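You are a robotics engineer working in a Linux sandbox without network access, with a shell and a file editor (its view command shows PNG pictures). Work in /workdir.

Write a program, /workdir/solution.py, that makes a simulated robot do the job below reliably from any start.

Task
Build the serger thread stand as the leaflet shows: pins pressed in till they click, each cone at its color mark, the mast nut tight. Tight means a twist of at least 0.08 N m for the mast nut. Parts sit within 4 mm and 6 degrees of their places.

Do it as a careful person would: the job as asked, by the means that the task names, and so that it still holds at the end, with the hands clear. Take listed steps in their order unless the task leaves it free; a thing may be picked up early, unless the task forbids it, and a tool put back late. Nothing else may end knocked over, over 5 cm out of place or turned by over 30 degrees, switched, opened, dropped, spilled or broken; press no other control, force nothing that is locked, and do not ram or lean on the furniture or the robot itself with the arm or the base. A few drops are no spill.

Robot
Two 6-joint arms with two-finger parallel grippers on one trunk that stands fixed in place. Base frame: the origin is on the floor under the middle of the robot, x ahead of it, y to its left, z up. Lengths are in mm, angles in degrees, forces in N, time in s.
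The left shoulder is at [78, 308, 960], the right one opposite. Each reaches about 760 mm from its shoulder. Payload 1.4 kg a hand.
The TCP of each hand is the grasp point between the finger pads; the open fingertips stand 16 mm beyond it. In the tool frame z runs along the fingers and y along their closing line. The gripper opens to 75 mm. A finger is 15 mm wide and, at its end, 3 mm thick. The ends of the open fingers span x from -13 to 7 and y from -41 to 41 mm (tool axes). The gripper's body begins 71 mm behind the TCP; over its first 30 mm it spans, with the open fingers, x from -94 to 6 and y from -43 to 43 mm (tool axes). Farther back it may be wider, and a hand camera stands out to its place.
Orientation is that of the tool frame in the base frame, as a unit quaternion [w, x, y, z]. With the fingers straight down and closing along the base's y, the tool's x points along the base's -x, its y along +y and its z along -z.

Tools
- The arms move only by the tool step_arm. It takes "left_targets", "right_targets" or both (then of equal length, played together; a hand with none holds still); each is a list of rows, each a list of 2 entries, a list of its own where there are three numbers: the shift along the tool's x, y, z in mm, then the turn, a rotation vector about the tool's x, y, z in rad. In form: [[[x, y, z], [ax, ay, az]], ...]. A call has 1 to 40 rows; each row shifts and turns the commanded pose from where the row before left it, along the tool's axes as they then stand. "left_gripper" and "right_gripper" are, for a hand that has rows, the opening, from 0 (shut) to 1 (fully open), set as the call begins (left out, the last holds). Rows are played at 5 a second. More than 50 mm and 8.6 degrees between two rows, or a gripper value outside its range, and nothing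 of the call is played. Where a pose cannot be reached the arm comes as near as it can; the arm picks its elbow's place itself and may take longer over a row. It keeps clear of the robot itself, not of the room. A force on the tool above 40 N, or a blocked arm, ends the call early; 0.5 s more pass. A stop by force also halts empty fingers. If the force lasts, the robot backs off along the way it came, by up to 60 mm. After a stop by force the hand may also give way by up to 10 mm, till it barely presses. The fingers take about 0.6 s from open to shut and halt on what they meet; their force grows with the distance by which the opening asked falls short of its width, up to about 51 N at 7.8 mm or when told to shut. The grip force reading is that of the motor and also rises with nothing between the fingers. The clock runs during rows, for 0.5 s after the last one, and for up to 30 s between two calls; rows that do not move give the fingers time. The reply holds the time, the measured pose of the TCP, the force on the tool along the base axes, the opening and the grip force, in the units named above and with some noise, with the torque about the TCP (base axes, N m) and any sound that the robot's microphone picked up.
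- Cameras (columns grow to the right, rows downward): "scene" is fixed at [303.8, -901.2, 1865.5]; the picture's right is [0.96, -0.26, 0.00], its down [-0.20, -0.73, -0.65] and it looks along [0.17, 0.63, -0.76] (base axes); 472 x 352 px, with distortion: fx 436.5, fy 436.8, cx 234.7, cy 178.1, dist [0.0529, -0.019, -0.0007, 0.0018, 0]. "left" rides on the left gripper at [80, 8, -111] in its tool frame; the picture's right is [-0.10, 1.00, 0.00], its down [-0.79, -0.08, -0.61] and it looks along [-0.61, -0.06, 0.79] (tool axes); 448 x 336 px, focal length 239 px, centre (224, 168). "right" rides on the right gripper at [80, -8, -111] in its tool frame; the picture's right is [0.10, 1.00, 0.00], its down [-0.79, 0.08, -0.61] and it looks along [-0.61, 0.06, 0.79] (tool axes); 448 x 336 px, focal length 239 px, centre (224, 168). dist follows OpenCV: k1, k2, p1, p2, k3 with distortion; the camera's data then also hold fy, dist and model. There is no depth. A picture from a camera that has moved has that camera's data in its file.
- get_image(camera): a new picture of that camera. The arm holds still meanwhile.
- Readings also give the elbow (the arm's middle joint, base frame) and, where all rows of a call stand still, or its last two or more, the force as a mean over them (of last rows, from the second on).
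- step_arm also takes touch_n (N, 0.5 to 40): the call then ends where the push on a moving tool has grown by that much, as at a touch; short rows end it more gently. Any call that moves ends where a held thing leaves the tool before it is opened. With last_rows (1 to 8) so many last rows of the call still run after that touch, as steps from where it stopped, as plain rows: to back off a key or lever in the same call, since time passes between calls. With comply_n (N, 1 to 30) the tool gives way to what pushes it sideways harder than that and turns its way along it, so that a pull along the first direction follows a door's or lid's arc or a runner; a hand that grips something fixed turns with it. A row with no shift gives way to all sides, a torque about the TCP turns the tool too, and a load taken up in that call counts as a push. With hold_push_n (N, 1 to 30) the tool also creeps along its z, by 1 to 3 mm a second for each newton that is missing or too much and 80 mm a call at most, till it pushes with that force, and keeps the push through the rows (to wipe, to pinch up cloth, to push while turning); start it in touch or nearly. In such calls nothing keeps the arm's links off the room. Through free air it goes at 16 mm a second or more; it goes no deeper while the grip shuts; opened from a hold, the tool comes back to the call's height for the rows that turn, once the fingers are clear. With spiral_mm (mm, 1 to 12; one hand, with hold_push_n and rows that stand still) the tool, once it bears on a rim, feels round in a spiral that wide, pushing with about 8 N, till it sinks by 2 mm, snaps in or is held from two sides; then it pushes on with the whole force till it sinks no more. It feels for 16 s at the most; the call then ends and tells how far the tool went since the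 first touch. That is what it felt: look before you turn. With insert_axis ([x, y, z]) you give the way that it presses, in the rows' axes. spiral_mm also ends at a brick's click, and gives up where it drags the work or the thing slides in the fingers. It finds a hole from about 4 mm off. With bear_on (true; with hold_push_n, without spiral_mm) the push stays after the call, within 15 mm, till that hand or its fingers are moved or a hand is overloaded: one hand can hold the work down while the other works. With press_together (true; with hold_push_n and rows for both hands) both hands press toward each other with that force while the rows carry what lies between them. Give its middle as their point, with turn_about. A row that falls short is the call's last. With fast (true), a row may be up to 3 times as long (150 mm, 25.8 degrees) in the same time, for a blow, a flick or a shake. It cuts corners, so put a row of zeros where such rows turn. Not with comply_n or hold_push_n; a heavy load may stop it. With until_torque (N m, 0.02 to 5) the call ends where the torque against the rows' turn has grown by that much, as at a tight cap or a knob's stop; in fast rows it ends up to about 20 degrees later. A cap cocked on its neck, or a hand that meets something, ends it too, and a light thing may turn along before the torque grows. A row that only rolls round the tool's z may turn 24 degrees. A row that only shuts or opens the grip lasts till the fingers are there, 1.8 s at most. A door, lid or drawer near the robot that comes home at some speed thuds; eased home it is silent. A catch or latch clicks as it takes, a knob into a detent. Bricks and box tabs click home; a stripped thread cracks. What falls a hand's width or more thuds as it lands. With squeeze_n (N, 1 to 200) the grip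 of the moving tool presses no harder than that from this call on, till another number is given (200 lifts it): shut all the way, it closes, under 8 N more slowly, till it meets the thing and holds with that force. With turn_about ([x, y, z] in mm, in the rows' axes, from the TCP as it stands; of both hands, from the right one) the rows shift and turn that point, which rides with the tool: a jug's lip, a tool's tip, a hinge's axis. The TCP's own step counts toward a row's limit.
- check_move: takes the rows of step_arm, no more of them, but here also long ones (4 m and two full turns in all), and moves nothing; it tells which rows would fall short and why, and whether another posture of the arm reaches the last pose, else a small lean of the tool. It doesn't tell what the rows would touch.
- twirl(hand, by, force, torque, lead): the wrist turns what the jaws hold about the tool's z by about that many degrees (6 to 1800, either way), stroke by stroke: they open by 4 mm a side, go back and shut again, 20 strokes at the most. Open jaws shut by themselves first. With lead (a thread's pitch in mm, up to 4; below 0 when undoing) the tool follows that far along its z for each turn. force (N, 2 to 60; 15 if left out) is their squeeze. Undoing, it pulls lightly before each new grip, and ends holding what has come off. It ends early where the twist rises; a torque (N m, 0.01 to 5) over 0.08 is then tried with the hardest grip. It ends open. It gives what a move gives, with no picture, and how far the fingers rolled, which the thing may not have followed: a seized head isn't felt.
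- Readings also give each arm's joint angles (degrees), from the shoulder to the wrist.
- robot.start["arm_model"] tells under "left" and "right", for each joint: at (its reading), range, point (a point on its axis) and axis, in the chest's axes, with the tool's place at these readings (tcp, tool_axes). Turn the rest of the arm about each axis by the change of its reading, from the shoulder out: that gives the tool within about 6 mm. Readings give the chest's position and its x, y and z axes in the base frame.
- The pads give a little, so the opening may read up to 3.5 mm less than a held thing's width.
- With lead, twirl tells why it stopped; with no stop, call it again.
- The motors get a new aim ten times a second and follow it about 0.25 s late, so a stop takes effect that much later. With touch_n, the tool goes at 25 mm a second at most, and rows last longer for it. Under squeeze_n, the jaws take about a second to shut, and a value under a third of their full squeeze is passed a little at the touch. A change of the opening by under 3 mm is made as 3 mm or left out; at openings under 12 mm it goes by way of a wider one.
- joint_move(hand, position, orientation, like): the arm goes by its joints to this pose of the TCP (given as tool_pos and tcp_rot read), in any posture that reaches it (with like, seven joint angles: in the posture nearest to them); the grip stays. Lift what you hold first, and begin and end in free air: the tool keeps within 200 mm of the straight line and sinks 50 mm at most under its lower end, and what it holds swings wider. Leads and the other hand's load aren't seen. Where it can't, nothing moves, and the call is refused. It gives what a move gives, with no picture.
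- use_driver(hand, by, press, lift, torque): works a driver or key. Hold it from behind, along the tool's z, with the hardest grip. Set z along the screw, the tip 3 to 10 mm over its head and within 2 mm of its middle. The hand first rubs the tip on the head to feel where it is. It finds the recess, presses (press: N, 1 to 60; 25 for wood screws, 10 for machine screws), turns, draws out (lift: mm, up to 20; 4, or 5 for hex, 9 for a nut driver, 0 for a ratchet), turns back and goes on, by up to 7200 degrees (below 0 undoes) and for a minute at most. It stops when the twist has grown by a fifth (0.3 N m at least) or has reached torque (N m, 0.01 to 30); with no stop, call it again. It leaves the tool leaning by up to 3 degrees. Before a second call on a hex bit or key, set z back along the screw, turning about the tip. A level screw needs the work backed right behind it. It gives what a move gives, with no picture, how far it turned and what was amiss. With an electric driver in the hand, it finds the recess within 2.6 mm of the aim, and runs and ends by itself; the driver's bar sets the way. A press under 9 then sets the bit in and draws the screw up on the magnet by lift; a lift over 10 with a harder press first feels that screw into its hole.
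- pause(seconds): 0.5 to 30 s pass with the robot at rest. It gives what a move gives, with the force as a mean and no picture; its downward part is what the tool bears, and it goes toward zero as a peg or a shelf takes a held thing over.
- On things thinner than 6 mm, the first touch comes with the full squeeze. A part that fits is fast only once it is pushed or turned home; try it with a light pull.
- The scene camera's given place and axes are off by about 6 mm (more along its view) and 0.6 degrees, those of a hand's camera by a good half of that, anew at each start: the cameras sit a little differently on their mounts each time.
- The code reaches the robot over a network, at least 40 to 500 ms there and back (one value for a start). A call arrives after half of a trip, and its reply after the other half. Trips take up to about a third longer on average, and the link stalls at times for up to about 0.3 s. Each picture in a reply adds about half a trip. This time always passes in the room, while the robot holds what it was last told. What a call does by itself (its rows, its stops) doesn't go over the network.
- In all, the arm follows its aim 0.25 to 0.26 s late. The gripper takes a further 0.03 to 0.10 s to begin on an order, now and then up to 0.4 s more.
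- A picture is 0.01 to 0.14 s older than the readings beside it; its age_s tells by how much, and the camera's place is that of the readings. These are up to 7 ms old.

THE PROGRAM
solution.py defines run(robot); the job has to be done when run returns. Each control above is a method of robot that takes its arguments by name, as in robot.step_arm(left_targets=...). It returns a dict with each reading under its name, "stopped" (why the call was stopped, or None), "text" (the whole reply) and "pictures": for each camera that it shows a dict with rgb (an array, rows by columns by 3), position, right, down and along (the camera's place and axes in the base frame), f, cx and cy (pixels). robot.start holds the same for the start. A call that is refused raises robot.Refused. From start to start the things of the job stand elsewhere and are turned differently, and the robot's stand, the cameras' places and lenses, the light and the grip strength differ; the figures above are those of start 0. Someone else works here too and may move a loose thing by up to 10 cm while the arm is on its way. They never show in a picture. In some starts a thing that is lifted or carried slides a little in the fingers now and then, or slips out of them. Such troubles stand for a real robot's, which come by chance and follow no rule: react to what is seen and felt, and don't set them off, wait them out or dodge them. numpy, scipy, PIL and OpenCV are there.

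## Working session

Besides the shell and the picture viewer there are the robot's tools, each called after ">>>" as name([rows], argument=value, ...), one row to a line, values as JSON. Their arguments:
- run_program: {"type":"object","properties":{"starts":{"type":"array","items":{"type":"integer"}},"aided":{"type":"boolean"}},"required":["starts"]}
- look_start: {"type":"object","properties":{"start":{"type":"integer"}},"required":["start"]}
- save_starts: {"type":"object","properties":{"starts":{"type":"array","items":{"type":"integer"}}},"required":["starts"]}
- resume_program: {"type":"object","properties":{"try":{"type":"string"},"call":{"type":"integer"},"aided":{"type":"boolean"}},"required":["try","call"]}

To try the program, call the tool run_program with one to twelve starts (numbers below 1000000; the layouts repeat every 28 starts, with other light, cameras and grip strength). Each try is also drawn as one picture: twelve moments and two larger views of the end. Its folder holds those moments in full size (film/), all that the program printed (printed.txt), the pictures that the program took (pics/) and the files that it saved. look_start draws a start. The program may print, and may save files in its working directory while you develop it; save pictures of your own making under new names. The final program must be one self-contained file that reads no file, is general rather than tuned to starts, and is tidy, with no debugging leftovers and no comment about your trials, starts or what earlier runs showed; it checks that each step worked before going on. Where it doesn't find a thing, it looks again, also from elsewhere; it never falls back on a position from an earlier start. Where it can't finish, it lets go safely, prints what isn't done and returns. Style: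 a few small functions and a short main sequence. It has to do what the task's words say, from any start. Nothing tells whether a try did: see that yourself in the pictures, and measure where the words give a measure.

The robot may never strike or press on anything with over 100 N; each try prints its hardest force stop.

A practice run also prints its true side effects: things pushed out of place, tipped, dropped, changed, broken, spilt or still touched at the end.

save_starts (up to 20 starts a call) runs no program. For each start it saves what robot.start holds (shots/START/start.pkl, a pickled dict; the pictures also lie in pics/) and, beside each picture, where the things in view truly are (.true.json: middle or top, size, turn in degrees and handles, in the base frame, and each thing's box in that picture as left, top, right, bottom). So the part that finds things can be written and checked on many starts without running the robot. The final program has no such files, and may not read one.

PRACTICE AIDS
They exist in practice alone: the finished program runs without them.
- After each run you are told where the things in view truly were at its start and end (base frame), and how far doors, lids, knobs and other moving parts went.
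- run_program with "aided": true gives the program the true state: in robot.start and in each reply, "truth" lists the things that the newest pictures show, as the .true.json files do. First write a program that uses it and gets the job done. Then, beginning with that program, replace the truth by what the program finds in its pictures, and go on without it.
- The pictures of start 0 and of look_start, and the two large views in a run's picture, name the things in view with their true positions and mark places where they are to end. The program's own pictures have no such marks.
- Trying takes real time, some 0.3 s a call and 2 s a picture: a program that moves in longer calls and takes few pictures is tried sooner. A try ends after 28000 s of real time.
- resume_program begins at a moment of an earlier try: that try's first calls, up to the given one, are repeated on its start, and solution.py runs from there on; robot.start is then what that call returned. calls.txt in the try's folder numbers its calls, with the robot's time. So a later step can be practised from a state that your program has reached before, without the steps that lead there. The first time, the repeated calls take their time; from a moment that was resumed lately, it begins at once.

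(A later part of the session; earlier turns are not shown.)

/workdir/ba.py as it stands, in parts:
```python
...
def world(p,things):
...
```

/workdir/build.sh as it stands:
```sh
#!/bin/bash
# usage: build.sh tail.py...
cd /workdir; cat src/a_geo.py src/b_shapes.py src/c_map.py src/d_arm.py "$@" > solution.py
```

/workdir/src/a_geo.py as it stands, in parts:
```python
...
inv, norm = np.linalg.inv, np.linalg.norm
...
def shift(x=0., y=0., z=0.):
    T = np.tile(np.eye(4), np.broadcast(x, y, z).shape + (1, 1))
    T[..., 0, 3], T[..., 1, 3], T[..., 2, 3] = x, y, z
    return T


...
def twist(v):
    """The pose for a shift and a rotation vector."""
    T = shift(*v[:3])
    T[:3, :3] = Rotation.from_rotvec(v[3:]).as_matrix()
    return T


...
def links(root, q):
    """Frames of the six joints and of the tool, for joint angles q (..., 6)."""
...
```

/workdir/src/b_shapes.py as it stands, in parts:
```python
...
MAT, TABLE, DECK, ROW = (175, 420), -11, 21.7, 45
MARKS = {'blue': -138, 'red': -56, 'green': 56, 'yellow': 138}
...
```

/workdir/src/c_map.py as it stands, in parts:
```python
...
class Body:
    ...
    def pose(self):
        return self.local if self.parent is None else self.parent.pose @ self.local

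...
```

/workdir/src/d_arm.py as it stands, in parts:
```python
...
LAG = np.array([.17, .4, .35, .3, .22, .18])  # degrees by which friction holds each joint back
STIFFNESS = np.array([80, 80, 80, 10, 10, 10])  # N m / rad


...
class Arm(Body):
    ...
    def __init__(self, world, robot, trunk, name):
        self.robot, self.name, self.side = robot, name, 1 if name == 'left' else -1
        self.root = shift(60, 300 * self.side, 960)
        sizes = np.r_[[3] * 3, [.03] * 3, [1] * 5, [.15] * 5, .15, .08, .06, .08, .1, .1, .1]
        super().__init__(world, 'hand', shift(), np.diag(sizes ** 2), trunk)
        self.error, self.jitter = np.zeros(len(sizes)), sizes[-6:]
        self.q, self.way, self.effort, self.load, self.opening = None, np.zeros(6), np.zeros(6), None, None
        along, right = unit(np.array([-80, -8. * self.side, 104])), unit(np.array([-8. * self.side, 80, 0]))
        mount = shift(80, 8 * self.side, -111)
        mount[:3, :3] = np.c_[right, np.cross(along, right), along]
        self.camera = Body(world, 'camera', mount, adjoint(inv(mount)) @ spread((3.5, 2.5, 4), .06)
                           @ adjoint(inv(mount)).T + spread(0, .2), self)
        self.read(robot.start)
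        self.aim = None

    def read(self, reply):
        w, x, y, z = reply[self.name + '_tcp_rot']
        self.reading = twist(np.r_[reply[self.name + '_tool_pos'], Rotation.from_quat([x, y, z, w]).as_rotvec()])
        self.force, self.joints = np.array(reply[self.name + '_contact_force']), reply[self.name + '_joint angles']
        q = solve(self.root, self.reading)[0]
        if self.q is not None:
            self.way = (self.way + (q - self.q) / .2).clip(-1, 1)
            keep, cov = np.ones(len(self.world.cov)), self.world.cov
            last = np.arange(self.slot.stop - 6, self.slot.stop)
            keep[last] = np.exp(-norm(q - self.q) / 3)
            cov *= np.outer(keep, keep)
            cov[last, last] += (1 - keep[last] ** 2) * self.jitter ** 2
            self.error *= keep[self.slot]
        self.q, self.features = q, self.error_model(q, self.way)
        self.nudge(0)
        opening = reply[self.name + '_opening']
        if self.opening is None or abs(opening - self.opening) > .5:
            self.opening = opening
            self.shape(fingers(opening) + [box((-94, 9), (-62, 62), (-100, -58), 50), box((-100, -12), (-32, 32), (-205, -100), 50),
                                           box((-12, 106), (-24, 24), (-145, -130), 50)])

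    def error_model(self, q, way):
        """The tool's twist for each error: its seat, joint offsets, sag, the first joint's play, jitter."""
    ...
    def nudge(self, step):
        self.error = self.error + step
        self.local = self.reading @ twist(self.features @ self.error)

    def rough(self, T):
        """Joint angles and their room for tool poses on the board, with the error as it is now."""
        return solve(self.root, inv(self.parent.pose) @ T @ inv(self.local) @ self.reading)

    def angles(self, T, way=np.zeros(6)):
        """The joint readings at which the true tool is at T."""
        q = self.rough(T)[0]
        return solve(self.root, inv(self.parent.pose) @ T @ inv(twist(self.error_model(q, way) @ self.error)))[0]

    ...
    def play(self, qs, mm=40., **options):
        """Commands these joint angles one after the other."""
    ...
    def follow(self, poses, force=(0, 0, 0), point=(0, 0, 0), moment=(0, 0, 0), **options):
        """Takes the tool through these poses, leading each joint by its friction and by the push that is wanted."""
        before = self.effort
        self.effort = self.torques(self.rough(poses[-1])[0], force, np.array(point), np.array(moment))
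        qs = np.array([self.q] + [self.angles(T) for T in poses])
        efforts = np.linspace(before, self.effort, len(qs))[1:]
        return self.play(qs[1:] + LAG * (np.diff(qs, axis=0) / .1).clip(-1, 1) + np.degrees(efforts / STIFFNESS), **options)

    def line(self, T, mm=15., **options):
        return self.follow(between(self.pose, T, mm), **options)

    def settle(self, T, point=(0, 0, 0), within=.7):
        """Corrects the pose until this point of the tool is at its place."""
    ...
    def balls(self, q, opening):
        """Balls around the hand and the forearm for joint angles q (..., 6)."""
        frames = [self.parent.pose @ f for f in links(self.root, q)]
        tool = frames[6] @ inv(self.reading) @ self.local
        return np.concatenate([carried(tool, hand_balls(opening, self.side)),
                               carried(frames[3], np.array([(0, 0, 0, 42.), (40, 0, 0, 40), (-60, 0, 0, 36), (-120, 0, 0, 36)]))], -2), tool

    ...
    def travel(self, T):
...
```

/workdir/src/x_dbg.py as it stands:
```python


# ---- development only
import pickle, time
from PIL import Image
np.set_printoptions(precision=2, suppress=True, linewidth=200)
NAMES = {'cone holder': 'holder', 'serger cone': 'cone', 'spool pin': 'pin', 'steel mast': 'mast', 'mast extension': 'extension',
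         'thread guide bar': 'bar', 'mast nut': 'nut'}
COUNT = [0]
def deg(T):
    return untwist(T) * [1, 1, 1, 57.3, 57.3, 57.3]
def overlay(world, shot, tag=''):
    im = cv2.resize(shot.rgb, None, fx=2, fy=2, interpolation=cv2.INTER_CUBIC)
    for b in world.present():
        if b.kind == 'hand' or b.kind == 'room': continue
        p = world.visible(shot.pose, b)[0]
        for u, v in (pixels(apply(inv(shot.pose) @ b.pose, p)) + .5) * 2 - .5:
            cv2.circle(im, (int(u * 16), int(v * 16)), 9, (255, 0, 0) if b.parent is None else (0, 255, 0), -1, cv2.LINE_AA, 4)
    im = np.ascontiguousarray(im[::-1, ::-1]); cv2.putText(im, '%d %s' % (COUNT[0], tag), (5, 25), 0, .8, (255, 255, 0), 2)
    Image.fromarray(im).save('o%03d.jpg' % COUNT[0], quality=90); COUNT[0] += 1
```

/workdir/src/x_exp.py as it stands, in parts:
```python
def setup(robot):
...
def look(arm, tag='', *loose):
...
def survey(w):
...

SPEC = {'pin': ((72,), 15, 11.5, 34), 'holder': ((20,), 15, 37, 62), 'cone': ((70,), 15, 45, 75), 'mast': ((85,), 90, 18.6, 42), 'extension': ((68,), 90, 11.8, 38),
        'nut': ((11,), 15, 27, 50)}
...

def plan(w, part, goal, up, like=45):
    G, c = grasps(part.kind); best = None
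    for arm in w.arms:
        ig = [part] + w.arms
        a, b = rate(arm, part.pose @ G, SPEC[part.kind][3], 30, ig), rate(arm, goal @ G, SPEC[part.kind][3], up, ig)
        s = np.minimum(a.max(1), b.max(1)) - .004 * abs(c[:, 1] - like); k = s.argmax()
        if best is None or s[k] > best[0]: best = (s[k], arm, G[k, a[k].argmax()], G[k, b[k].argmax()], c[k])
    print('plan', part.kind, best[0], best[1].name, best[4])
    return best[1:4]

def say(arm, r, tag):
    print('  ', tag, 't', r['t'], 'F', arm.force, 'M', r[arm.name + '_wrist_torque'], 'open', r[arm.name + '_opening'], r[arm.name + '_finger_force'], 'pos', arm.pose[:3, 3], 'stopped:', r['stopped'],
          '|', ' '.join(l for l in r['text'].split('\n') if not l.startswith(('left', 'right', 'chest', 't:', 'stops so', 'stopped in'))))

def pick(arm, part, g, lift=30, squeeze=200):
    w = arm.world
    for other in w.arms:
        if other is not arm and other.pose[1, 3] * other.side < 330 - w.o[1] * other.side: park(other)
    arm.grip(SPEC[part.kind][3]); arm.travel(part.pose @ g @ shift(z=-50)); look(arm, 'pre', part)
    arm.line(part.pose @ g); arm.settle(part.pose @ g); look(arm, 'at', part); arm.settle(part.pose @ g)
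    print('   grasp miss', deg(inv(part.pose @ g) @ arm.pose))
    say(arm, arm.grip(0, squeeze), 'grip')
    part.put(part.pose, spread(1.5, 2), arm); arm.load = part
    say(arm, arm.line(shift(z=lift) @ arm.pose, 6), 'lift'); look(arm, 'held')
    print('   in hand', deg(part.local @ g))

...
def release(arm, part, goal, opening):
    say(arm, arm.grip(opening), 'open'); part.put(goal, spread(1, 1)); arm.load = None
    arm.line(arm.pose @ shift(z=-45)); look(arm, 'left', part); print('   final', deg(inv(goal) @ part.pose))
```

```bash
cd /workdir && python - <<'E'
s=open('src/d_arm.py').read()
s=s.replace("STIFFNESS = np.array([80, 80, 80, 10, 10, 10])  # N m / rad\n","GIVE = np.degrees(1 / np.array([80, 80, 80, 10, 10, 10]))  # degrees by which a joint yields to 1 N m\nFLEX = .095  # and what it yields beyond its reading\n")
s=s.replace("""        self.q, self.features = q, self.error_model(q, self.way)
""","""        self.q, self.features = q, self.error_model(q, self.way)
        self.bent = links(self.root, q - FLEX * self.effort)[-1]
""")
s=s.replace("self.local = self.reading @ twist(self.features @ self.error)","self.local = self.bent @ twist(self.features @ self.error)")
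s=s.replace("inv(self.local) @ self.reading)","inv(self.local) @ self.bent)")
s=s.replace("tool = frames[6] @ inv(self.reading) @ self.local","tool = frames[6] @ inv(self.bent) @ self.local")
s=s.replace("""        qs = np.array([self.q] + [self.angles(T) for T in poses])
        efforts = np.linspace(before, self.effort, len(qs))[1:]
        return self.play(qs[1:] + LAG * (np.diff(qs, axis=0) / .1).clip(-1, 1) + np.degrees(efforts / STIFFNESS), **options)
""","""        qs = np.array([self.q - FLEX * before] + [self.angles(T) for T in poses])
        share = (np.arange(1, len(qs)) / min(len(poses), 6)).clip(0, 1)[:, None]
        leads = LAG * (np.diff(qs, axis=0) / .1).clip(-1, 1) + (GIVE + FLEX) * (before + share * (self.effort - before))
        return self.play(qs[1:] + leads, **options)
""")
s=s.replace("""            self.aim = None
        elif""","""            self.aim, self.effort = None, np.zeros(6)
            self.read(reply)
        elif""")
open('src/d_arm.py','w').write(s)
s=open('src/x_exp.py').read()
s=s.replace("'mast': ((85,), 90, 18.6, 42), 'extension': ((68,), 90, 11.8, 38)","'mast': ((85, 97), 90, 18.6, 40), 'extension': ((68,), 90, 11.8, 38)")
s=s.replace("def plan(w, part, goal, up, like=45):","""def strength(arm, tools, point):
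    q = arm.rough(tools)[0]; frames = [arm.parent.pose @ f for f in links(arm.root, q)]
    lever = np.array([abs((f[..., :3, k] * np.cross(point - f[..., :3, 3], (0, 0, -1))).sum(-1)) for f, k in zip(frames[3:6], (1, 2, 2))]).max(0)
    return 3700 / lever

def plan(w, part, goal, up, like=45, force=0):""")
s=s.replace("""        s = np.minimum(a.max(1), b.max(1))""","""        if force: b = b + np.minimum(strength(arm, goal @ G, goal[:3, 3]) - force, 0) * .06
        s = np.minimum(a.max(1), b.max(1))""")
s=s.replace("look(arm, 'at', part); arm.settle(part.pose @ g)","look(arm, 'at', part); arm.settle(part.pose @ g, within=1.5)")
open('src/x_exp.py','w').write(s)
E
cat > src/x_run.py <<'E'

def insert(arm, part, g0, g1, goal, rim, forces, sink=3.5):
    spin = g1 @ inv(g0); rnd = arm.world.random
    def tool(z, e=(0, 0), lean=(0, 0, 0)):
        pivot = shift(z=rim)
        return goal @ pivot @ twist(np.r_[e, 0, np.radians(lean)]) @ shift(z=z - rim) @ spin @ inv(part.local)
    tip = lambda: part.pose[:3, 3] - goal[:3, 3]
    arm.travel(tool(rim + 25)); look(arm, 'over'); arm.line(tool(rim + 6)); look(arm, 'hover')
    print('   hover', tip() - (0, 0, rim), deg(inv(goal @ spin) @ part.pose)[3:])
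    bias = np.zeros(2); P = goal[:3, 3] + (0, 0, rim)
    for i in range(14):
        e = rnd.normal(size=2) * min(.25 * i, 1.2)
        wig = [rnd.normal(size=3) * (.3, .3, 1 if SPEC[part.kind][1] == 90 else 0) for _ in range(4)]
        arm.follow([tool(rim + z, e + bias) for z in (6, 6, 4, 2, 0, -2, -4)]); t0 = tip()
        arm.follow([tool(rim + z, e + bias, a) for z, a in zip((-6, -7, -8, -8), wig)], force=(0, 0, -1.5), point=P)
        t = tip(); print('   peck', e, bias, '->', t0 - (0, 0, rim), t - (0, 0, rim), 'F', arm.force)
        if t[2] < rim - sink: break
        bias -= .5 * (t0[:2] - e).clip(-2, 2)
        if i % 3 == 2: look(arm, 'peck')
    else: return False
    for i in range(14):
        z = tip()[2]
        if z < 7: break
        zs = np.linspace(z, max(z - 16, -2), 8)
        r = arm.follow([tool(h, (0, 0), rnd.normal(size=3) * .4) for h in zs], force=(0, 0, -3), point=P); say(arm, r, 'down %s' % tip())
        if tip()[2] > z - 1: break
    for f in forces:
        f = min(f, strength(arm, tool(0), P))
        a = np.arange(16) * np.pi / 3
        r = arm.follow([tool(max(tip()[2] - 3, 0), (0, 0), (1.2 * np.cos(b), 1.2 * np.sin(b), 0)) for b in a] + [tool(0)], force=(0, 0, -f), point=P); say(arm, r, 'press %d %s' % (f, tip()))
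        if 'snap' in r['text']: break
    arm.follow([tool(max(tip()[2], 0))] * 5)
    look(arm, 'in'); print('   now', deg(inv(goal @ spin) @ part.pose))
    return True

def colour_y(c):
    return c.order

def run(robot):
    w = setup(robot); survey(w)
    by = lambda k: sorted([p for p in w.parts if p.kind == k], key=lambda p: p.pose[1, 3])
    jobs = [(p, shift(ROW, y, DECK - 12), 12, (10, 15, 20, 25, 30, 34)) for p, y in zip(by('pin'), MARKS.values())]
    jobs += [(p, shift(ROW, y, DECK), 80, (4,)) for p, y in zip(by('holder'), MARKS.values())]
    jobs += [(p, shift(ROW, y, DECK + 3.9), 76, (3, 6)) for p, y in zip(by('cone'), MARKS.values())]
    jobs += [(by('mast')[0], shift(ROW, 0, 26), 17.6, (5, 10, 15, 20)), (by('extension')[0], shift(ROW, 0, 118), 18, (5, 10, 15, 20))]
    for part, goal, rim, forces in jobs:
        try:
            arm, g0, g1 = plan(w, part, goal, rim + 25, 35 if part.kind != 'cone' else 55, 32 if part.kind == 'pin' else 0)
            pick(arm, part, g0); insert(arm, part, g0, g1, goal, rim, forces)
            release(arm, part, goal, SPEC[part.kind][3])
        except Trouble as e:
            print('TROUBLE', e); return
E
./build.sh src/x_dbg.py src/x_exp.py src/x_run.py
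```

```text
(no output)
```

>>> run_program(starts=[25,19], aided=true)

```text
start 25: the program ran to its end; ended at 857 s after 449 calls; force stops 0; side effects: none; picture: runs/012_start25/film.png
truly, at the start (base frame, mm): cone holder middle [424.0, -295.0, 768.0], turned -30.0 degrees; serger cone middle [552.0, 295.0, 803.0], turned 115.0 degrees; cone holder middle [260.0, -104.0, 768.0], turned -33.0 degrees; serger cone middle [455.0, 310.0, 803.0], turned 110.0 degrees; cone holder middle [520.0, -275.0, 768.0], turned -90.0 degrees; serger cone middle [497.0, 215.0, 803.0], turned 179.0 degrees; cone holder middle [520.0, -367.0, 768.0], turned -90.0 degrees; serger cone middle [425.0, 233.0, 803.0], turned -90.0 degrees; steel mast middle [350.0, -260.0, 806.0], turned -90.0 degrees; mast extension middle [350.0, -320.0, 807.0], turned -90.0 degrees; thread guide bar middle [345.0, -20.0, 757.0], turned -89.0 degrees; spool pin middle [345.0, 345.0, 799.0], turned -90.0 degrees; spool pin middle [345.0, 299.0, 799.0], turned -90.0 degrees; spool pin middle [345.0, 253.0, 799.0], turned -90.0 degrees; spool pin middle [345.0, 207.0, 799.0], turned -90.0 degrees; mast nut middle [369.0, -366.0, 759.0], turned 5.0 degrees
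truly, at the end (base frame, mm): cone holder middle [460.0, -76.0, 790.0], turned -12.0 degrees; serger cone middle [384.0, 46.0, 774.0], turned -4.0 degrees; cone holder middle [460.0, 118.0, 790.0], turned 8.0 degrees; serger cone middle [460.0, 118.0, 829.0], turned 79.0 degrees; cone holder middle [555.0, 13.0, 772.0], turned -81.0 degrees; serger cone middle [459.0, -158.0, 829.0], turned 148.0 degrees; cone holder middle [460.0, -158.0, 790.0], turned -92.0 degrees; serger cone middle [459.0, -76.0, 829.0], turned -120.0 degrees; steel mast middle [460.0, -20.0, 828.0], turned 0.0 degrees; mast extension middle [398.0, -26.0, 774.0], turned -50.0 degrees; thread guide bar middle [345.0, -20.0, 757.0], turned -88.0 degrees; spool pin middle [539.0, 82.0, 769.0], turned 85.0 degrees; mast nut middle [369.0, -366.0, 759.0], turned 5.0 degrees; thread stand base middle [460.0, -20.0, 773.0], turned -90.0 degrees; thread stand project board middle [415.0, -20.0, 754.0], turned -90.0 degrees; thread stand leaflet middle [745.0, -54.0, 873.0], turned -80.0 degrees
17]
   open t 800.2 F [ 0.8  0.4 -1.1] M [0.06, -0.03, 0.07] open 40.0 0.1 pos [ 44.85   0.05 117.29] stopped: None | 
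 look 102 left right tool moved [-0.32  0.32  0.09  0.01  0.01  0.01] mat 0.90 racks 0.83 base 0.91 mast 0.52 0.49s
   final [-0.02 -0.98 -1.8   1.97  0.3  -0.27]
plan extension 0.8776947060770093 right [68. 30.]
 look 103 pre right tool moved [-1.34 -0.7  -0.21  0.14 -0.22  0.22] mat 0.93 racks 0.79 base 0.80 extension 0.76 0.42s
 look 104 at right tool moved [-0.32 -0.42 -0.01  0.08 -0.07  0.15] mat 0.96 racks 0.83 base 0.86 extension 0.75 0.39s
   grasp miss [ 0.26 -0.38  0.29 -0.19  0.28 -0.  ]
   grip t 815.3 F [-0.1 -0.9  1.1] M [0.03, 0.03, 0.01] open 17.4 52.2 pos [ -63.94 -299.45   68.16] stopped: None | 
   lift t 817.5 F [ 0.5  1.  -1.1] M [-0.01, -0.06, -0.02] open 17.4 52.0 pos [ -64.38 -299.69   98.64] stopped: None | 
 look 105 held right tool moved [-0.8   0.53  0.01 -0.09 -0.14 -0.03] mat 0.97 racks 0.88 base 0.84 extension 0.86 0.45s
   in hand [-0.38  0.04  0.11 -0.32 -0.21 -1.21]
 look 106 over right tool moved [ 1.16  1.61 -0.84 -0.21  0.06 -0.14] mat 0.81 base 0.74 extension 0.84 0.32s
 look 107 hover right tool moved [ 1.05  1.45 -0.08 -0.18  0.11 -0.01] mat 0.87 base 0.80 extension 0.80 0.38s
   hover [-0.8  -0.71  5.23] [-0.03  0.25  0.24]
   peck [-0. -0.] [0. 0.] -> [-0.45 -0.82 -4.45] [-1.55  0.11 -4.09] F [4.9 4.2 4.6]
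   down [ 0.22  0.74 13.28] t 833.2 F [3.2 2.4 8.8] M [-0.14, 0.22, 0.05] open 17.4 51.2 pos [ 43.09  -0.02 199.2 ] stopped: None | 
   press 5 [ 1.5   0.8  13.86] t 837.5 F [ 2.   1.3 10.9] M [-0.22, 0.2, -0.02] open 17.4 52.1 pos [ 44.21  -0.12 199.77] stopped: None | 
   press 10 [-1.2   2.51 14.78] t 841.7 F [ 0.7  1.4 14.8] M [-0.09, 0.29, 0.0] open 17.4 52.1 pos [ 41.73   0.76 200.68] stopped: None | 
   press 15 [ 2.94  5.42 14.76] t 846.1 F [ 1.8  1.8 18.6] M [-0.19, 0.27, 0.01] open 17.2 51.8 pos [ 45.75   2.72 200.63] stopped: None | 
   press 20 [15.84  9.71  8.24] t 850.4 F [ 1.5 -1.5 18.4] M [-0.19, 0.37, 0.01] open 17.2 51.6 pos [ 57.38   5.34 193.96] stopped: None | 
 look 108 in right tool moved [ 3.58 -1.38  0.1   0.31  0.64 -0.4 ] mat 0.82 base 0.77 extension 0.09 0.36s
   now [ 1.76 -2.19  4.34 -0.1   0.01 -0.7 ]
   open t 855.0 F [2.  1.6 0.5] M [-0.05, 0.0, -0.03] open 38.2 0.2 pos [ 41.45  -0.95 192.24] stopped: None | 
 look 109 left right tool moved [-0.13 -0.05  0.33  0.02 -0.01  0.12] mat 0.80 base 0.78 extension 0.21 0.43s
   final [-0.18 -0.22 -0.27  1.91 -0.27 -0.03]

start 19: the program ran to its end; ended at 766 s after 495 calls; force stops 0; side effects: none; picture: runs/012_start19/film.png
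truly, at the start (base frame, mm): cone holder middle [437.0, -201.0, 768.0], turned 117.0 degrees; serger cone middle [540.0, 367.0, 803.0], turned 6.0 degrees; cone holder middle [348.0, -378.0, 768.0], turned -166.0 degrees; serger cone middle [438.0, 389.0, 803.0], turned -176.0 degrees; cone holder middle [520.0, -225.0, 768.0], turned -90.0 degrees; serger cone middle [495.0, 291.0, 803.0], turned -2.0 degrees; cone holder middle [614.0, -247.0, 763.0], turned 62.0 degrees; serger cone middle [425.0, 283.0, 803.0], turned -90.0 degrees; steel mast middle [350.0, -210.0, 806.0], turned -90.0 degrees; mast extension middle [350.0, -270.0, 807.0], turned -90.0 degrees; thread guide bar middle [300.0, 23.0, 757.0], turned -104.0 degrees; spool pin middle [345.0, 395.0, 799.0], turned -90.0 degrees; spool pin middle [345.0, 349.0, 799.0], turned -90.0 degrees; spool pin middle [345.0, 303.0, 799.0], turned -90.0 degrees; spool pin middle [345.0, 257.0, 799.0], turned -90.0 degrees; mast nut middle [461.0, -384.0, 759.0], turned 4.0 degrees
truly, at the end (base frame, mm): serger cone middle [453.0, 90.0, 825.0], turned -38.0 degrees; cone holder middle [541.0, -103.0, 768.0], turned -56.0 degrees; serger cone middle [458.0, 169.0, 829.0], turned 154.0 degrees; cone holder middle [375.0, -6.0, 772.0], turned -47.0 degrees; serger cone middle [459.0, -25.0, 829.0], turned -48.0 degrees; cone holder middle [460.0, -26.0, 790.0], turned 86.0 degrees; serger cone middle [456.0, -104.0, 825.0], turned -136.0 degrees; steel mast middle [460.0, 30.0, 828.0], turned 0.0 degrees; mast extension middle [460.0, 30.0, 919.0], turned 0.0 degrees; thread guide bar middle [300.0, 23.0, 757.0], turned -104.0 degrees; mast nut middle [461.0, -384.0, 759.0], turned 4.0 degrees; thread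 stand base middle [460.0, 30.0, 773.0], turned -90.0 degrees; thread stand project board middle [415.0, 30.0, 754.0], turned -90.0 degrees; thread stand leaflet middle [723.0, 81.0, 873.0], turned -95.0 degrees
3] open 18.1 57.4 pos [ 45.87  -0.07 124.53] stopped: None | 
 look 106 in right tool moved [-0.21  0.18  0.24 -0.04 -0.01  0.06] mat 0.99 racks 0.85 base 0.95 mast 0.66 0.47s
   now [ 0.9   0.38 -3.43  0.47 -0.27  0.67]
   open t 711.1 F [2.4 2.2 0.9] M [0.02, 0.06, 0.02] open 40.0 0.0 pos [ 45.77   1.69 121.62] stopped: None | 
 look 107 left right tool moved [-0.14  0.27  0.3  -0.06  0.    0.08] mat 0.94 racks 0.85 base 0.91 mast 0.69 0.43s
   final [-0.27 -0.82 -2.07  1.64  0.08  0.79]
plan extension 0.8060077390640685 left [68. 50.]
 look 108 pre left tool moved [-0.31  0.01 -0.22  0.02 -0.05 -0.02] mat 0.92 racks 0.87 extension 0.81 0.19s
 look 109 at left tool moved [ 0.26  0.34  0.04 -0.02 -0.   -0.02] mat 0.98 racks 0.81 extension 0.83 0.20s
   grasp miss [-0.   -0.08  0.13  0.11  0.02  0.05]
   grip t 733.3 F [ 0.6 -4.   0.3] M [0.12, 0.03, 0.04] open 17.6 57.9 pos [ -65.78 -299.78   66.33] stopped: None | 
   lift t 735.1 F [ 1.2 -1.6 -1.9] M [-0.03, -0.02, -0.01] open 17.6 57.9 pos [ -65.51 -299.34   95.2 ] stopped: None | 
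 look 110 held left tool moved [ 0.61  0.35 -0.01 -0.03  0.07 -0.07] mat 0.98 racks 0.91 extension 0.87 0.27s
   in hand [-3.25  0.21  0.7  -0.16  1.17  0.44]
 look 111 over left tool moved [ 1.69 -0.6  -0.15  0.07  0.26  0.12] extension 0.87 0.23s
 look 112 hover left tool moved [ 0.54 -0.55 -0.73  0.07  0.09  0.1 ] extension 0.87 0.26s
   hover [-2.27  1.1   6.61] [ 0.34 -0.14 -0.13]
   peck [ 0. -0.] [0. 0.] -> [-0.04  0.88 -4.09] [ -1.08   2.28 -11.64] F [ 4.4 -3.7  0.7]
   press 5 [-2.34 -0.44 -4.35] t 749.1 F [-0.4  1.7  5.1] M [-0.03, 0.05, -0.05] open 17.6 57.7 pos [ 39.58  -0.08 179.53] stopped: None | 
   press 10 [-1.95 -1.38 -3.46] t 753.2 F [-0.8  1.6  8.7] M [-0.09, -0.06, -0.02] open 17.6 57.7 pos [ 39.88  -1.19 180.41] stopped: None | 
   press 15 [-1.57 -2.88 -2.44] t 757.2 F [ 0.   1.8 12.7] M [-0.11, -0.01, -0.05] open 17.6 58.3 pos [ 39.98  -2.23 181.41] stopped: None | 
   press 20 [-1.39 -2.03 -3.05] t 761.2 F [ 0.2  0.1 18.5] M [-0.07, -0.07, 0.0] open 17.6 58.0 pos [ 40.08  -1.38 180.8 ] stopped: None | 
 look 113 in left tool moved [ 0.03  0.71  0.15 -0.1   0.01 -0.01] mat 0.62 extension 0.70 0.28s
   now [ 1.74 -0.09 -5.75  0.38 -0.07  0.45]
   open t 764.8 F [ 0.3  0.  -1.3] M [-0.03, -0.06, 0.03] open 37.6 0.1 pos [ 41.65   1.05 179.06] stopped: None | 
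 look 114 left left tool moved [-0.43 -0.38 -0.71  0.09 -0.03 -0.11] mat 0.50 extension 0.59 0.37s
   final [ 0.53 -1.16 -1.34 -0.01  0.44  0.02]
```

```bash
cd /workdir && grep -v "look\|grip t\|lift t\|open t" runs/012_start19/printed.txt | sed 's/M \[.*pos/ /; s/stopped: None//' | cut -c1-190 | head -150
```

```text
mount left [  84.94    6.11 -115.06  -28.41  -31.33   91.76] 0.7449274152826258
mount right [  82.35  -12.29 -110.92  -30.59  -27.4    81.22] 0.748555843921663
plan pin 0.899793623585231 left [72. 30.]
   grasp miss [-0.09  0.55 -0.13 -0.04  0.1  -0.02]
   in hand [-3.83  0.37  0.13  0.38  0.79 -0.03]
   hover [-1.78  1.84  3.44] [0.22 0.97 0.09]
   peck [0. 0.] [0. 0.] -> [ 0.34 -0.39 -1.96] [-0.19 -0.89 -2.46] F [-8.   8.6  2.4]
   peck [ 0.08 -0.11] [-0.17  0.19] -> [ 0.02 -0.75 -2.11] [ 0.08 -1.4  -1.39] F [ 3.7 -4.6  3.7]
   peck [0.22 0.51] [-0.14  0.51] -> [-1.88  1.14  0.68] [-2.66 -0.68  0.62] F [-7.5  8.   3.8]
   peck [-0.48 -1.48] [0.86 0.2 ] -> [-2.43  0.84  0.87] [-1.39  0.48  1.28] F [-1.   0.8  5.4]
   peck [0.73 2.64] [ 1.83 -0.8 ] -> [-0.59  0.93  0.77] [-0.54  0.44  0.93] F [-4.2  2.7  4.5]
   peck [-1.39 -0.1 ] [2.49 0.06] -> [ 0.16 -0.84 -0.96] [ 1.03 -0.23 -2.02] F [-7.4  7.7  3.1]
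   peck [ 1.56 -0.96] [1.71 0.42] -> [ 0.59 -0.35 -1.79] [ 0.62 -0.9  -2.28] F [ 1.4 -2.4  5.2]
   peck [-1.68  0.02] [2.19 0.12] -> [-0.16 -0.73 -3.01] [ 0.51 -0.97 -2.02] F [ 3.1 -2.8  4. ]
   peck [ 0.37 -0.19] [1.43 0.5 ] -> [ 0.23 -0.63 -1.98] [ 1.35 -0.27 -1.04] F [ 0.7 -1.1  1.3]
   peck [-1.15 -0.75] [1.5  0.72] -> [-0.01 -0.31 -2.01] [-0.04 -1.23 -1.68] F [ 1.9 -2.7  3.2]
   peck [-2.03  0.3 ] [0.93 0.5 ] -> [-2.71  1.06 -0.3 ] [-0.87  1.24  0.15] F [-8.2  7.3  3.8]
   peck [-0.81 -0.15] [1.27 0.12] -> [-0.84  0.4   0.7 ] [ 0.32 -1.39 -2.89] F [-3.6  3.8  2.1]
   peck [1.87 1.99] [ 1.29 -0.15] -> [ 1.31 -0.2  -2.08] [ 1.33 -0.33 -2.11] F [ 3.1 -5.1  2.7]
   peck [-1.56  0.98] [1.57 0.85] -> [ 0.56 -0.66 -3.15] [ 0.59 -1.3  -1.72] F [ 6.  -5.4  2.8]
   final [ 0.62 -0.35  0.64  0.31  0.04  0.01]
plan pin 0.9708308798414461 left [72. 30.]
   grasp miss [ 0.35 -0.29 -0.25  0.12 -0.07 -0.04]
   in hand [-0.48  0.05  0.06  0.15 -0.69 -0.28]
   hover [0.21 0.65 6.43] [0.34 0.12 0.1 ]
   peck [0. 0.] [0. 0.] -> [ 0.41 -0.54 -2.77] [ 0.26 -1.33 -3.06] F [ 0.6 -1.1  2.8]
   peck [ 0.06 -0.34] [-0.21  0.27] -> [ 0.21 -0.69 -3.23] [-0.37 -1.63 -5.16] F [-2.7  3.4  2. ]
   press 10 [ 0.17 -3.51  4.81] t 125.5 F [-2.3  2.5  9.6]   [ 44.64 -58.41  86.22]  | 
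   press 15 [-0.04 -3.6   4.22] t 129.4 F [-2.7  1.9 16.7]   [ 44.2  -58.47  85.63]  | heard: snap
   now [ 0.56  0.03  0.11 -0.14 -0.21  0.12]
   final [ 0.43 -0.07 -0.1   0.2   0.2   0.04]
plan pin 0.9590093971025279 left [72. 30.]
   grasp miss [ 0.06  0.43 -0.17  0.1  -0.07 -0.01]
   in hand [-1.32  0.23 -0.23 -0.48 -1.01 -0.11]
   hover [-2.7   1.    3.45] [-0.09  0.49 -0.06]
   peck [0. 0.] [0. 0.] -> [-1.36  0.19 -0.94] [-1.05  0.15 -0.81] F [-4.2  3.   6. ]
   peck [-0.15 -0.37] [ 0.68 -0.09] -> [ 1.44 -1.05 -2.98] [ 1.72 -0.38 -3.37] F [-6.1  2.5  3.5]
   peck [-0.12  0.49] [-0.12  0.25] -> [ 1.78 -0.55 -3.2 ] [ 1.6  -1.24 -3.88] F [-3.2  1.6  2. ]
   down [ 2.28 -0.91  5.49] t 167.7 F [-1.4 -0.4  8.7]   [45.07 57.27 86.63]  | 
   press 10 [ 2.63 -2.72  6.26] t 171.7 F [-1.4  1.4 12.7]   [45.1  55.12 87.41]  | 
   press 15 [ 2.33 -2.82  6.1 ] t 175.7 F [-2.2  1.8 17.9]   [45.02 54.81 87.26]  | 
   press 20 [ 2.6  -3.41  3.75] t 179.6 F [-2.3  1.9 21.6]   [45.1  54.08 84.9 ]  | heard: snap
   now [ 1.85  0.21 -0.36 -0.05 -0.29 -0.05]
   final [ 0.42 -0.08 -0.03 -0.17  0.26 -0.01]
plan pin 0.9598792116628782 left [72. 30.]
   grasp miss [-1.22 -0.42 -0.25 -0.01 -0.37  0.  ]
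   in hand [-1.17  0.31  0.18  0.55  2.02 -0.32]
   hover [-2.13  1.07  4.63] [0.01 0.42 0.04]
   peck [0. 0.] [0. 0.] -> [-1.34  0.03  0.62] [-0.7   0.61  1.23] F [-1.9  0.5  6. ]
   peck [-0.15 -0.6 ] [ 0.67 -0.02] -> [-1.9   0.11  0.96] [-1.1  -0.98  0.94] F [-1.5  1.6  7.6]
   peck [ 0.53 -0.42] [ 1.54 -0.37] -> [ 0.26 -0.83  0.28] [ 1.85 -1.19 -0.09] F [-2.9  0.4  6.1]
   peck [-0.47 -0.08] [ 1.68 -0.17] -> [ 0.19  0.16 -1.93] [ 0.88 -0.73 -2.42] F [ 1.5 -0.2  4.3]
   peck [ 0.71 -1.26] [ 1.35 -0.28] -> [ 0.51 -0.92 -1.49] [ 0.83 -0.73 -2.46] F [-4.4  1.6  3.7]
   peck [ 0.28 -0.31] [ 1.45 -0.45] -> [ 0.79 -0.39 -2.88] [ 1.35 -0.42 -2.63] F [ 1.9 -0.1  3.8]
   peck [1.38 0.74] [ 1.19 -0.42] -> [ 0.58  0.41 -1.61] [ 0.7  -0.73 -2.9 ] F [-1.7  0.1  5.8]
   peck [-0.73  0.79] [ 1.59 -0.25] -> [ 0.79  0.13 -1.64] [ 0.67 -1.28 -2.38] F [-2.8  1.5  4.4]
   peck [ 0.17 -1.61] [0.83 0.08] -> [ 0.53 -0.3  -1.93] [ 1.16 -0.03 -3.17] F [-2.3  1.1  5.2]
   peck [0.95 0.7 ] [ 0.65 -0.58] -> [ 0.42 -0.34 -1.99] [ 0.94 -0.57 -1.7 ] F [ 1.3 -2.   5.2]
   peck [-1.67  0.31] [ 0.91 -0.06] -> [ 0.14 -0.64 -1.27] [ 0.93 -0.37 -1.57] F [ 3.7 -1.   3.7]
   peck [0.14 0.59] [0.01 0.42] -> [-1.51  0.41  0.52] [ 0.6  -0.88 -1.86] F [ 0.7 -0.1  4.7]
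   peck [-0.34 -0.59] [0.83 0.5 ] -> [ 0.12  0.16 -1.62] [ 0.81 -0.06 -2.22] F [-6.3  1.9  2.4]
   peck [-0.34  0.28] [0.6  0.13] -> [ 0.33 -0.18 -2.27] [ 0.79 -0.25 -2.2 ] F [ 3.5 -0.8  2.3]
   final [ 0.92 -0.18  0.55  0.04  0.18 -0.06]
plan holder 0.4374493354756427 right [20. 40.]
   grasp miss [ 0.68  0.04  0.38 -0.15  0.14  0.67]
   in hand [ 4.39  0.22 -2.44  0.26  0.04 -0.67]
   hover [ 2.5  -0.92  8.07] [ 0.   -0.16 -0.31]
   peck [0. 0.] [0. 0.] -> [9.79 4.81 7.8 ] [13.2   7.64  7.53] F [-6.2 -3.   3.7]
   peck [-0.04 -0.13] [-1. -1.] -> [8.73 4.79 7.63] [10.63  6.32  7.93] F [ 0.5 -0.3  5.9]
   peck [0.12 0.09] [-2. -2.] -> [6.7  4.71 7.64] [11.    6.35  8.1 ] F [5.4 2.2 4.5]
   peck [-0.31 -0.68] [-3. -3.] -> [5.3  3.08 7.49] [8.25 4.47 7.53] F [-0.8  0.4  4.9]
   peck [0.9  0.61] [-4. -4.] -> [5.72 2.74 7.76] [8.29 4.05 7.97] F [0.4 1.1 4. ]
   peck [-1.63 -0.75] [-5. -5.] -> [2.32 0.85 7.58] [4.88 2.62 8.15] F [3.1 1.9 4.7]
   peck [1.56 0.09] [-6.  -5.8] -> [4.28 0.84 7.24] [7.38 2.94 7.48] F [-3.  -1.4  5.3]
   peck [-2.18  0.67] [-7.   -6.17] -> [ 1.56 -0.31  7.58] [3.44 2.26 7.86] F [1.2 1.8 3.8]
   peck [-1.43 -0.5 ] [-8.   -5.68] -> [-0.93 -1.02  7.27] [2.61 0.74 7.76] F [-0.3  0.   4.1]
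   peck [-0.9  -0.65] [-8.25 -5.42] -> [ 0.68 -0.78  7.51] [2.55 2.05 7.6 ] F [-0.9  0.2  3.7]
   peck [0.21 1.26] [-9.04 -5.35] -> [1.21 0.43 7.3 ] [4.24 2.63 7.44] F [-5.1 -2.1  4.1]
   peck [0.8  0.83] [-9.54 -4.94] -> [0.6  0.85 7.24] [3.72 1.99 7.34] F [-2.1 -1.   3.9]
   peck [-0.35 -1.37] [-9.44 -4.95] -> [0.42 0.51 7.36] [3.19 1.49 7.91] F [2.2 2.6 4.5]
   peck [ 0.48 -1.14] [-9.83 -5.89] -> [0.56 0.02 7.24] [4.25 0.76 7.59] F [-2.  -2.1  4.1]
   final [-0.67  0.82 -0.3  -0.5  -0.33 -0.01]
plan holder 0.4528882825517721 right [20. 45.]
   grasp miss [ 5.3   0.02  2.02  0.01  0.52 -0.08]
   in hand [-8.07  0.63 -0.82  0.22  7.17 -0.08]
   hover [ 0.84 -2.4   4.44] [-0.12  0.52 -0.13]
   peck [0. 0.] [0. 0.] -> [ 1.84 -1.26 -4.68] [  0.82  -0.68 -10.79] F [ 2.2  2.2 -0.1]
   down [-0.68 -1.65 47.08] t 362.8 F [-1.2 -0.7  4.4]   [ 40.37 -59.5   82.23]  | 
   down [-0.63 -0.36 25.55] t 364.9 F [-0.1 -0.5  1.6]   [ 40.41 -57.98  60.72]  | 
   down [0.49 0.73 5.48] t 367.1 F [-0.3 -0.7  2.4]   [ 41.62 -57.11  40.65]  | 
   press 4 [1.9  0.89 2.62] t 371.1 F [1.1 0.1 6.4]   [ 42.86 -56.98  37.75]  | 
   now [ 1.75 -0.99  2.02  0.23 -0.22 -0.14]
   final [-0.29 -0.58  0.21  0.14 -0.24 -0.04]
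plan holder 0.472326438054903 right [20. 50.]
   grasp miss [ 4.1   0.31  1.25 -0.18  0.53  0.04]
   in hand [ 8.14 -1.87 -2.    0.64 -1.1   0.43]
   hover [ 0.57 -0.69  4.33] [0.05 0.08 0.05]
   peck [0. 0.] [0. 0.] -> [ 2.23  0.61 -3.4 ] [ 2.63  1.18 -3.02] F [-2.5 -2.7  3.2]
   peck [0.2  0.03] [-1.  -0.3] -> [ 1.37 -0.43 -3.22] [ 2.65  1.13 -2.33] F [3.3 3.4 2.7]
   peck [0.26 0.12] [-1.59 -0.07] -> [ 1.62  0.06 -3.07] [ 2.84  1.13 -2.35] F [0.3 1.  3.4]
   peck [-1.36 -0.62] [-2.27 -0.04] -> [-0.99 -1.68 -3.67] [ 0.46  0.13 -3.58] F [-5.7 -6.   2.2]
   down [ 5.74  6.64 76.76] t 416.4 F [-5.  -5.8  5.5]   [ 54.1   68.66 123.32]  | 
   press 4 [30.7  29.58 68.9 ] t 420.8 F [-5.2 -5.3 15.6]   [ 75.91  88.86 116.18]  | 
   now [12.76  5.03 81.96  1.63 -2.85  0.02]
   final [ 0.12 -0.13 -0.    0.07  0.07  0.  ]
plan holder 0.20770631259421227 left [20. 40.]
   grasp miss [ 0.25 -0.31 -0.52  0.12  0.47 -0.3 ]
   in hand [ 0.06  0.33  0.72 -0.19 -0.84  0.03]
   hover [-1.97  0.45  5.92] [0.53 0.12 0.11]
   peck [-0. -0.] [0. 0.] -> [-2.49  0.29 -4.16] [-3.21  1.71 -8.9 ] F [-1.3 -0.8  1.3]
   down [-1.03  0.67 54.28] t 463.6 F [-1.2  0.9  0.9]   [ 43.27 138.45  96.65]  | 
   down [-1.44 -0.32 37.02] t 465.7 F [2.9 0.4 1.3]   [ 42.87 137.52  79.4 ]  | 
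   down [-0.21  0.07 20.9 ] t 467.9 F [-0.8  0.4  1.3]   [ 44.23 138.13  63.28]  | 
   down [-0.29 -0.24  3.9 ] t 470.1 F [ 1.8 -0.5  2.2]   [ 44.01 137.59  46.27]  | 
   press 4 [ 0.69 -0.3   1.54] t 474.1 F [-1.5  0.7  3.9]   [ 44.98 137.55  43.91]  | 
   now [0.1  0.03 1.43 0.05 0.2  0.21]
   final [-0.42  0.29  0.02 -0.11  0.27 -0.06]
plan cone 0.9791739903191548 left [70. 55.]
   grasp miss [ 0.99  0.14  0.18 -0.15 -0.03 -0.  ]
   in hand [-1.04  0.27  0.53 -0.43  0.75 -0.23]
   hover [-6.86  4.91 -1.76] [-0.15  1.67  0.16]
   peck [ 0. -0.] [0. 0.] -> [ -4.39   4.47 -10.17] [ -9.92  11.9  -24.36] F [-4.9  6.  -0.4]
   down [-12.4   11.26  15.32] t 503.8 F [ 5.  -4.2  0.1]   [  34.68 -129.33  110.2 ]  | 
   down [-4.34  4.32 -2.58] t 505.9 F [0.1 1.1 4.5]   [  40.38 -134.03   92.38]  | 
   press 3 [-4.86  4.07 -2.3 ] t 509.9 F [-2.4  2.9  3.5]   [  40.68 -134.67   92.65]  | 
   press 6 [-3.58  2.7  -1.44] t 513.9 F [-2.8  2.5  6.1]   [  41.11 -135.35   93.52]  | 
   now [-5.51  0.63 -3.98  0.12  0.76  0.32]
   final [ 0.42  0.91  1.83  0.51 -0.35  0.23]
plan cone 0.9849638346308317 left [70. 55.]
   grasp miss [-1.15 -0.08 -0.59  0.12 -0.24  0.03]
   in hand [ 2.04  0.24  0.46 -0.43  1.05 -0.14]
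   hover [-4.    4.21  2.18] [-0.1   1.08  0.43]
   peck [-0.  0.] [0. 0.] -> [ -6.31   5.84 -11.05] [-11.21   8.9  -22.5 ] F [ 3.  -2.1 -0.3]
   down [-6.93  5.42 31.53] t 545.5 F [-3.4  3.5  3.5]   [ 39.08 -52.16 129.01]  | 
   down [-1.58  2.03 11.4 ] t 547.8 F [-4.   1.9  0.6]   [ 44.19 -54.92 108.9 ]  | 
   down [-0.9   1.21  0.87] t 550.0 F [-0.1  1.2  4.8]   [ 44.52 -55.48  98.37]  | 
   press 3 [-1.21  0.77  1.54] t 554.0 F [0.2 0.7 0.6]   [ 44.05 -56.    99.05]  | 
   press 6 [0.65 0.64 2.35] t 558.0 F [-1.3  0.6  1.9]   [ 45.55 -55.94  99.85]  | 
   now [-1.18  0.08  0.14  0.3  -0.08  0.22]
   final [-0.2   0.95  0.4  -0.23 -0.74  0.09]
plan cone 0.926092565183057 left [70. 45.]
   grasp miss [-1.64 -0.72 -0.59  0.27 -0.63  0.11]
   in hand [-0.37  0.64  2.21  0.26  1.08 -0.16]
   hover [-6.51  1.64  2.88] [-0.38  1.28  0.17]
   peck [-0. -0.] [0. 0.] -> [-5.8   2.77 -8.28] [-11.13   6.51 -18.01] F [-2.7  2.3 -2.2]
   down [-16.08   9.21  27.48] t 591.1 F [0.  0.6 0.5]   [ 30.89  63.19 124.31]  | 
   down [-13.65   8.4   -1.52] t 593.4 F [-2.2 -0.1  0.8]   [32.38 62.94 95.35]  | 
   press 3 [-8.55  3.99 -3.12] t 597.4 F [-6.   4.7  3.3]   [36.32 59.32 93.76]  | 
   press 6 [-8.42  3.37 -2.33] t 601.4 F [-3.3  2.9  6.2]   [36.14 59.04 94.56]  | 
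   now [-8.58 -2.5  -3.53 -0.18  1.12  0.19]
```

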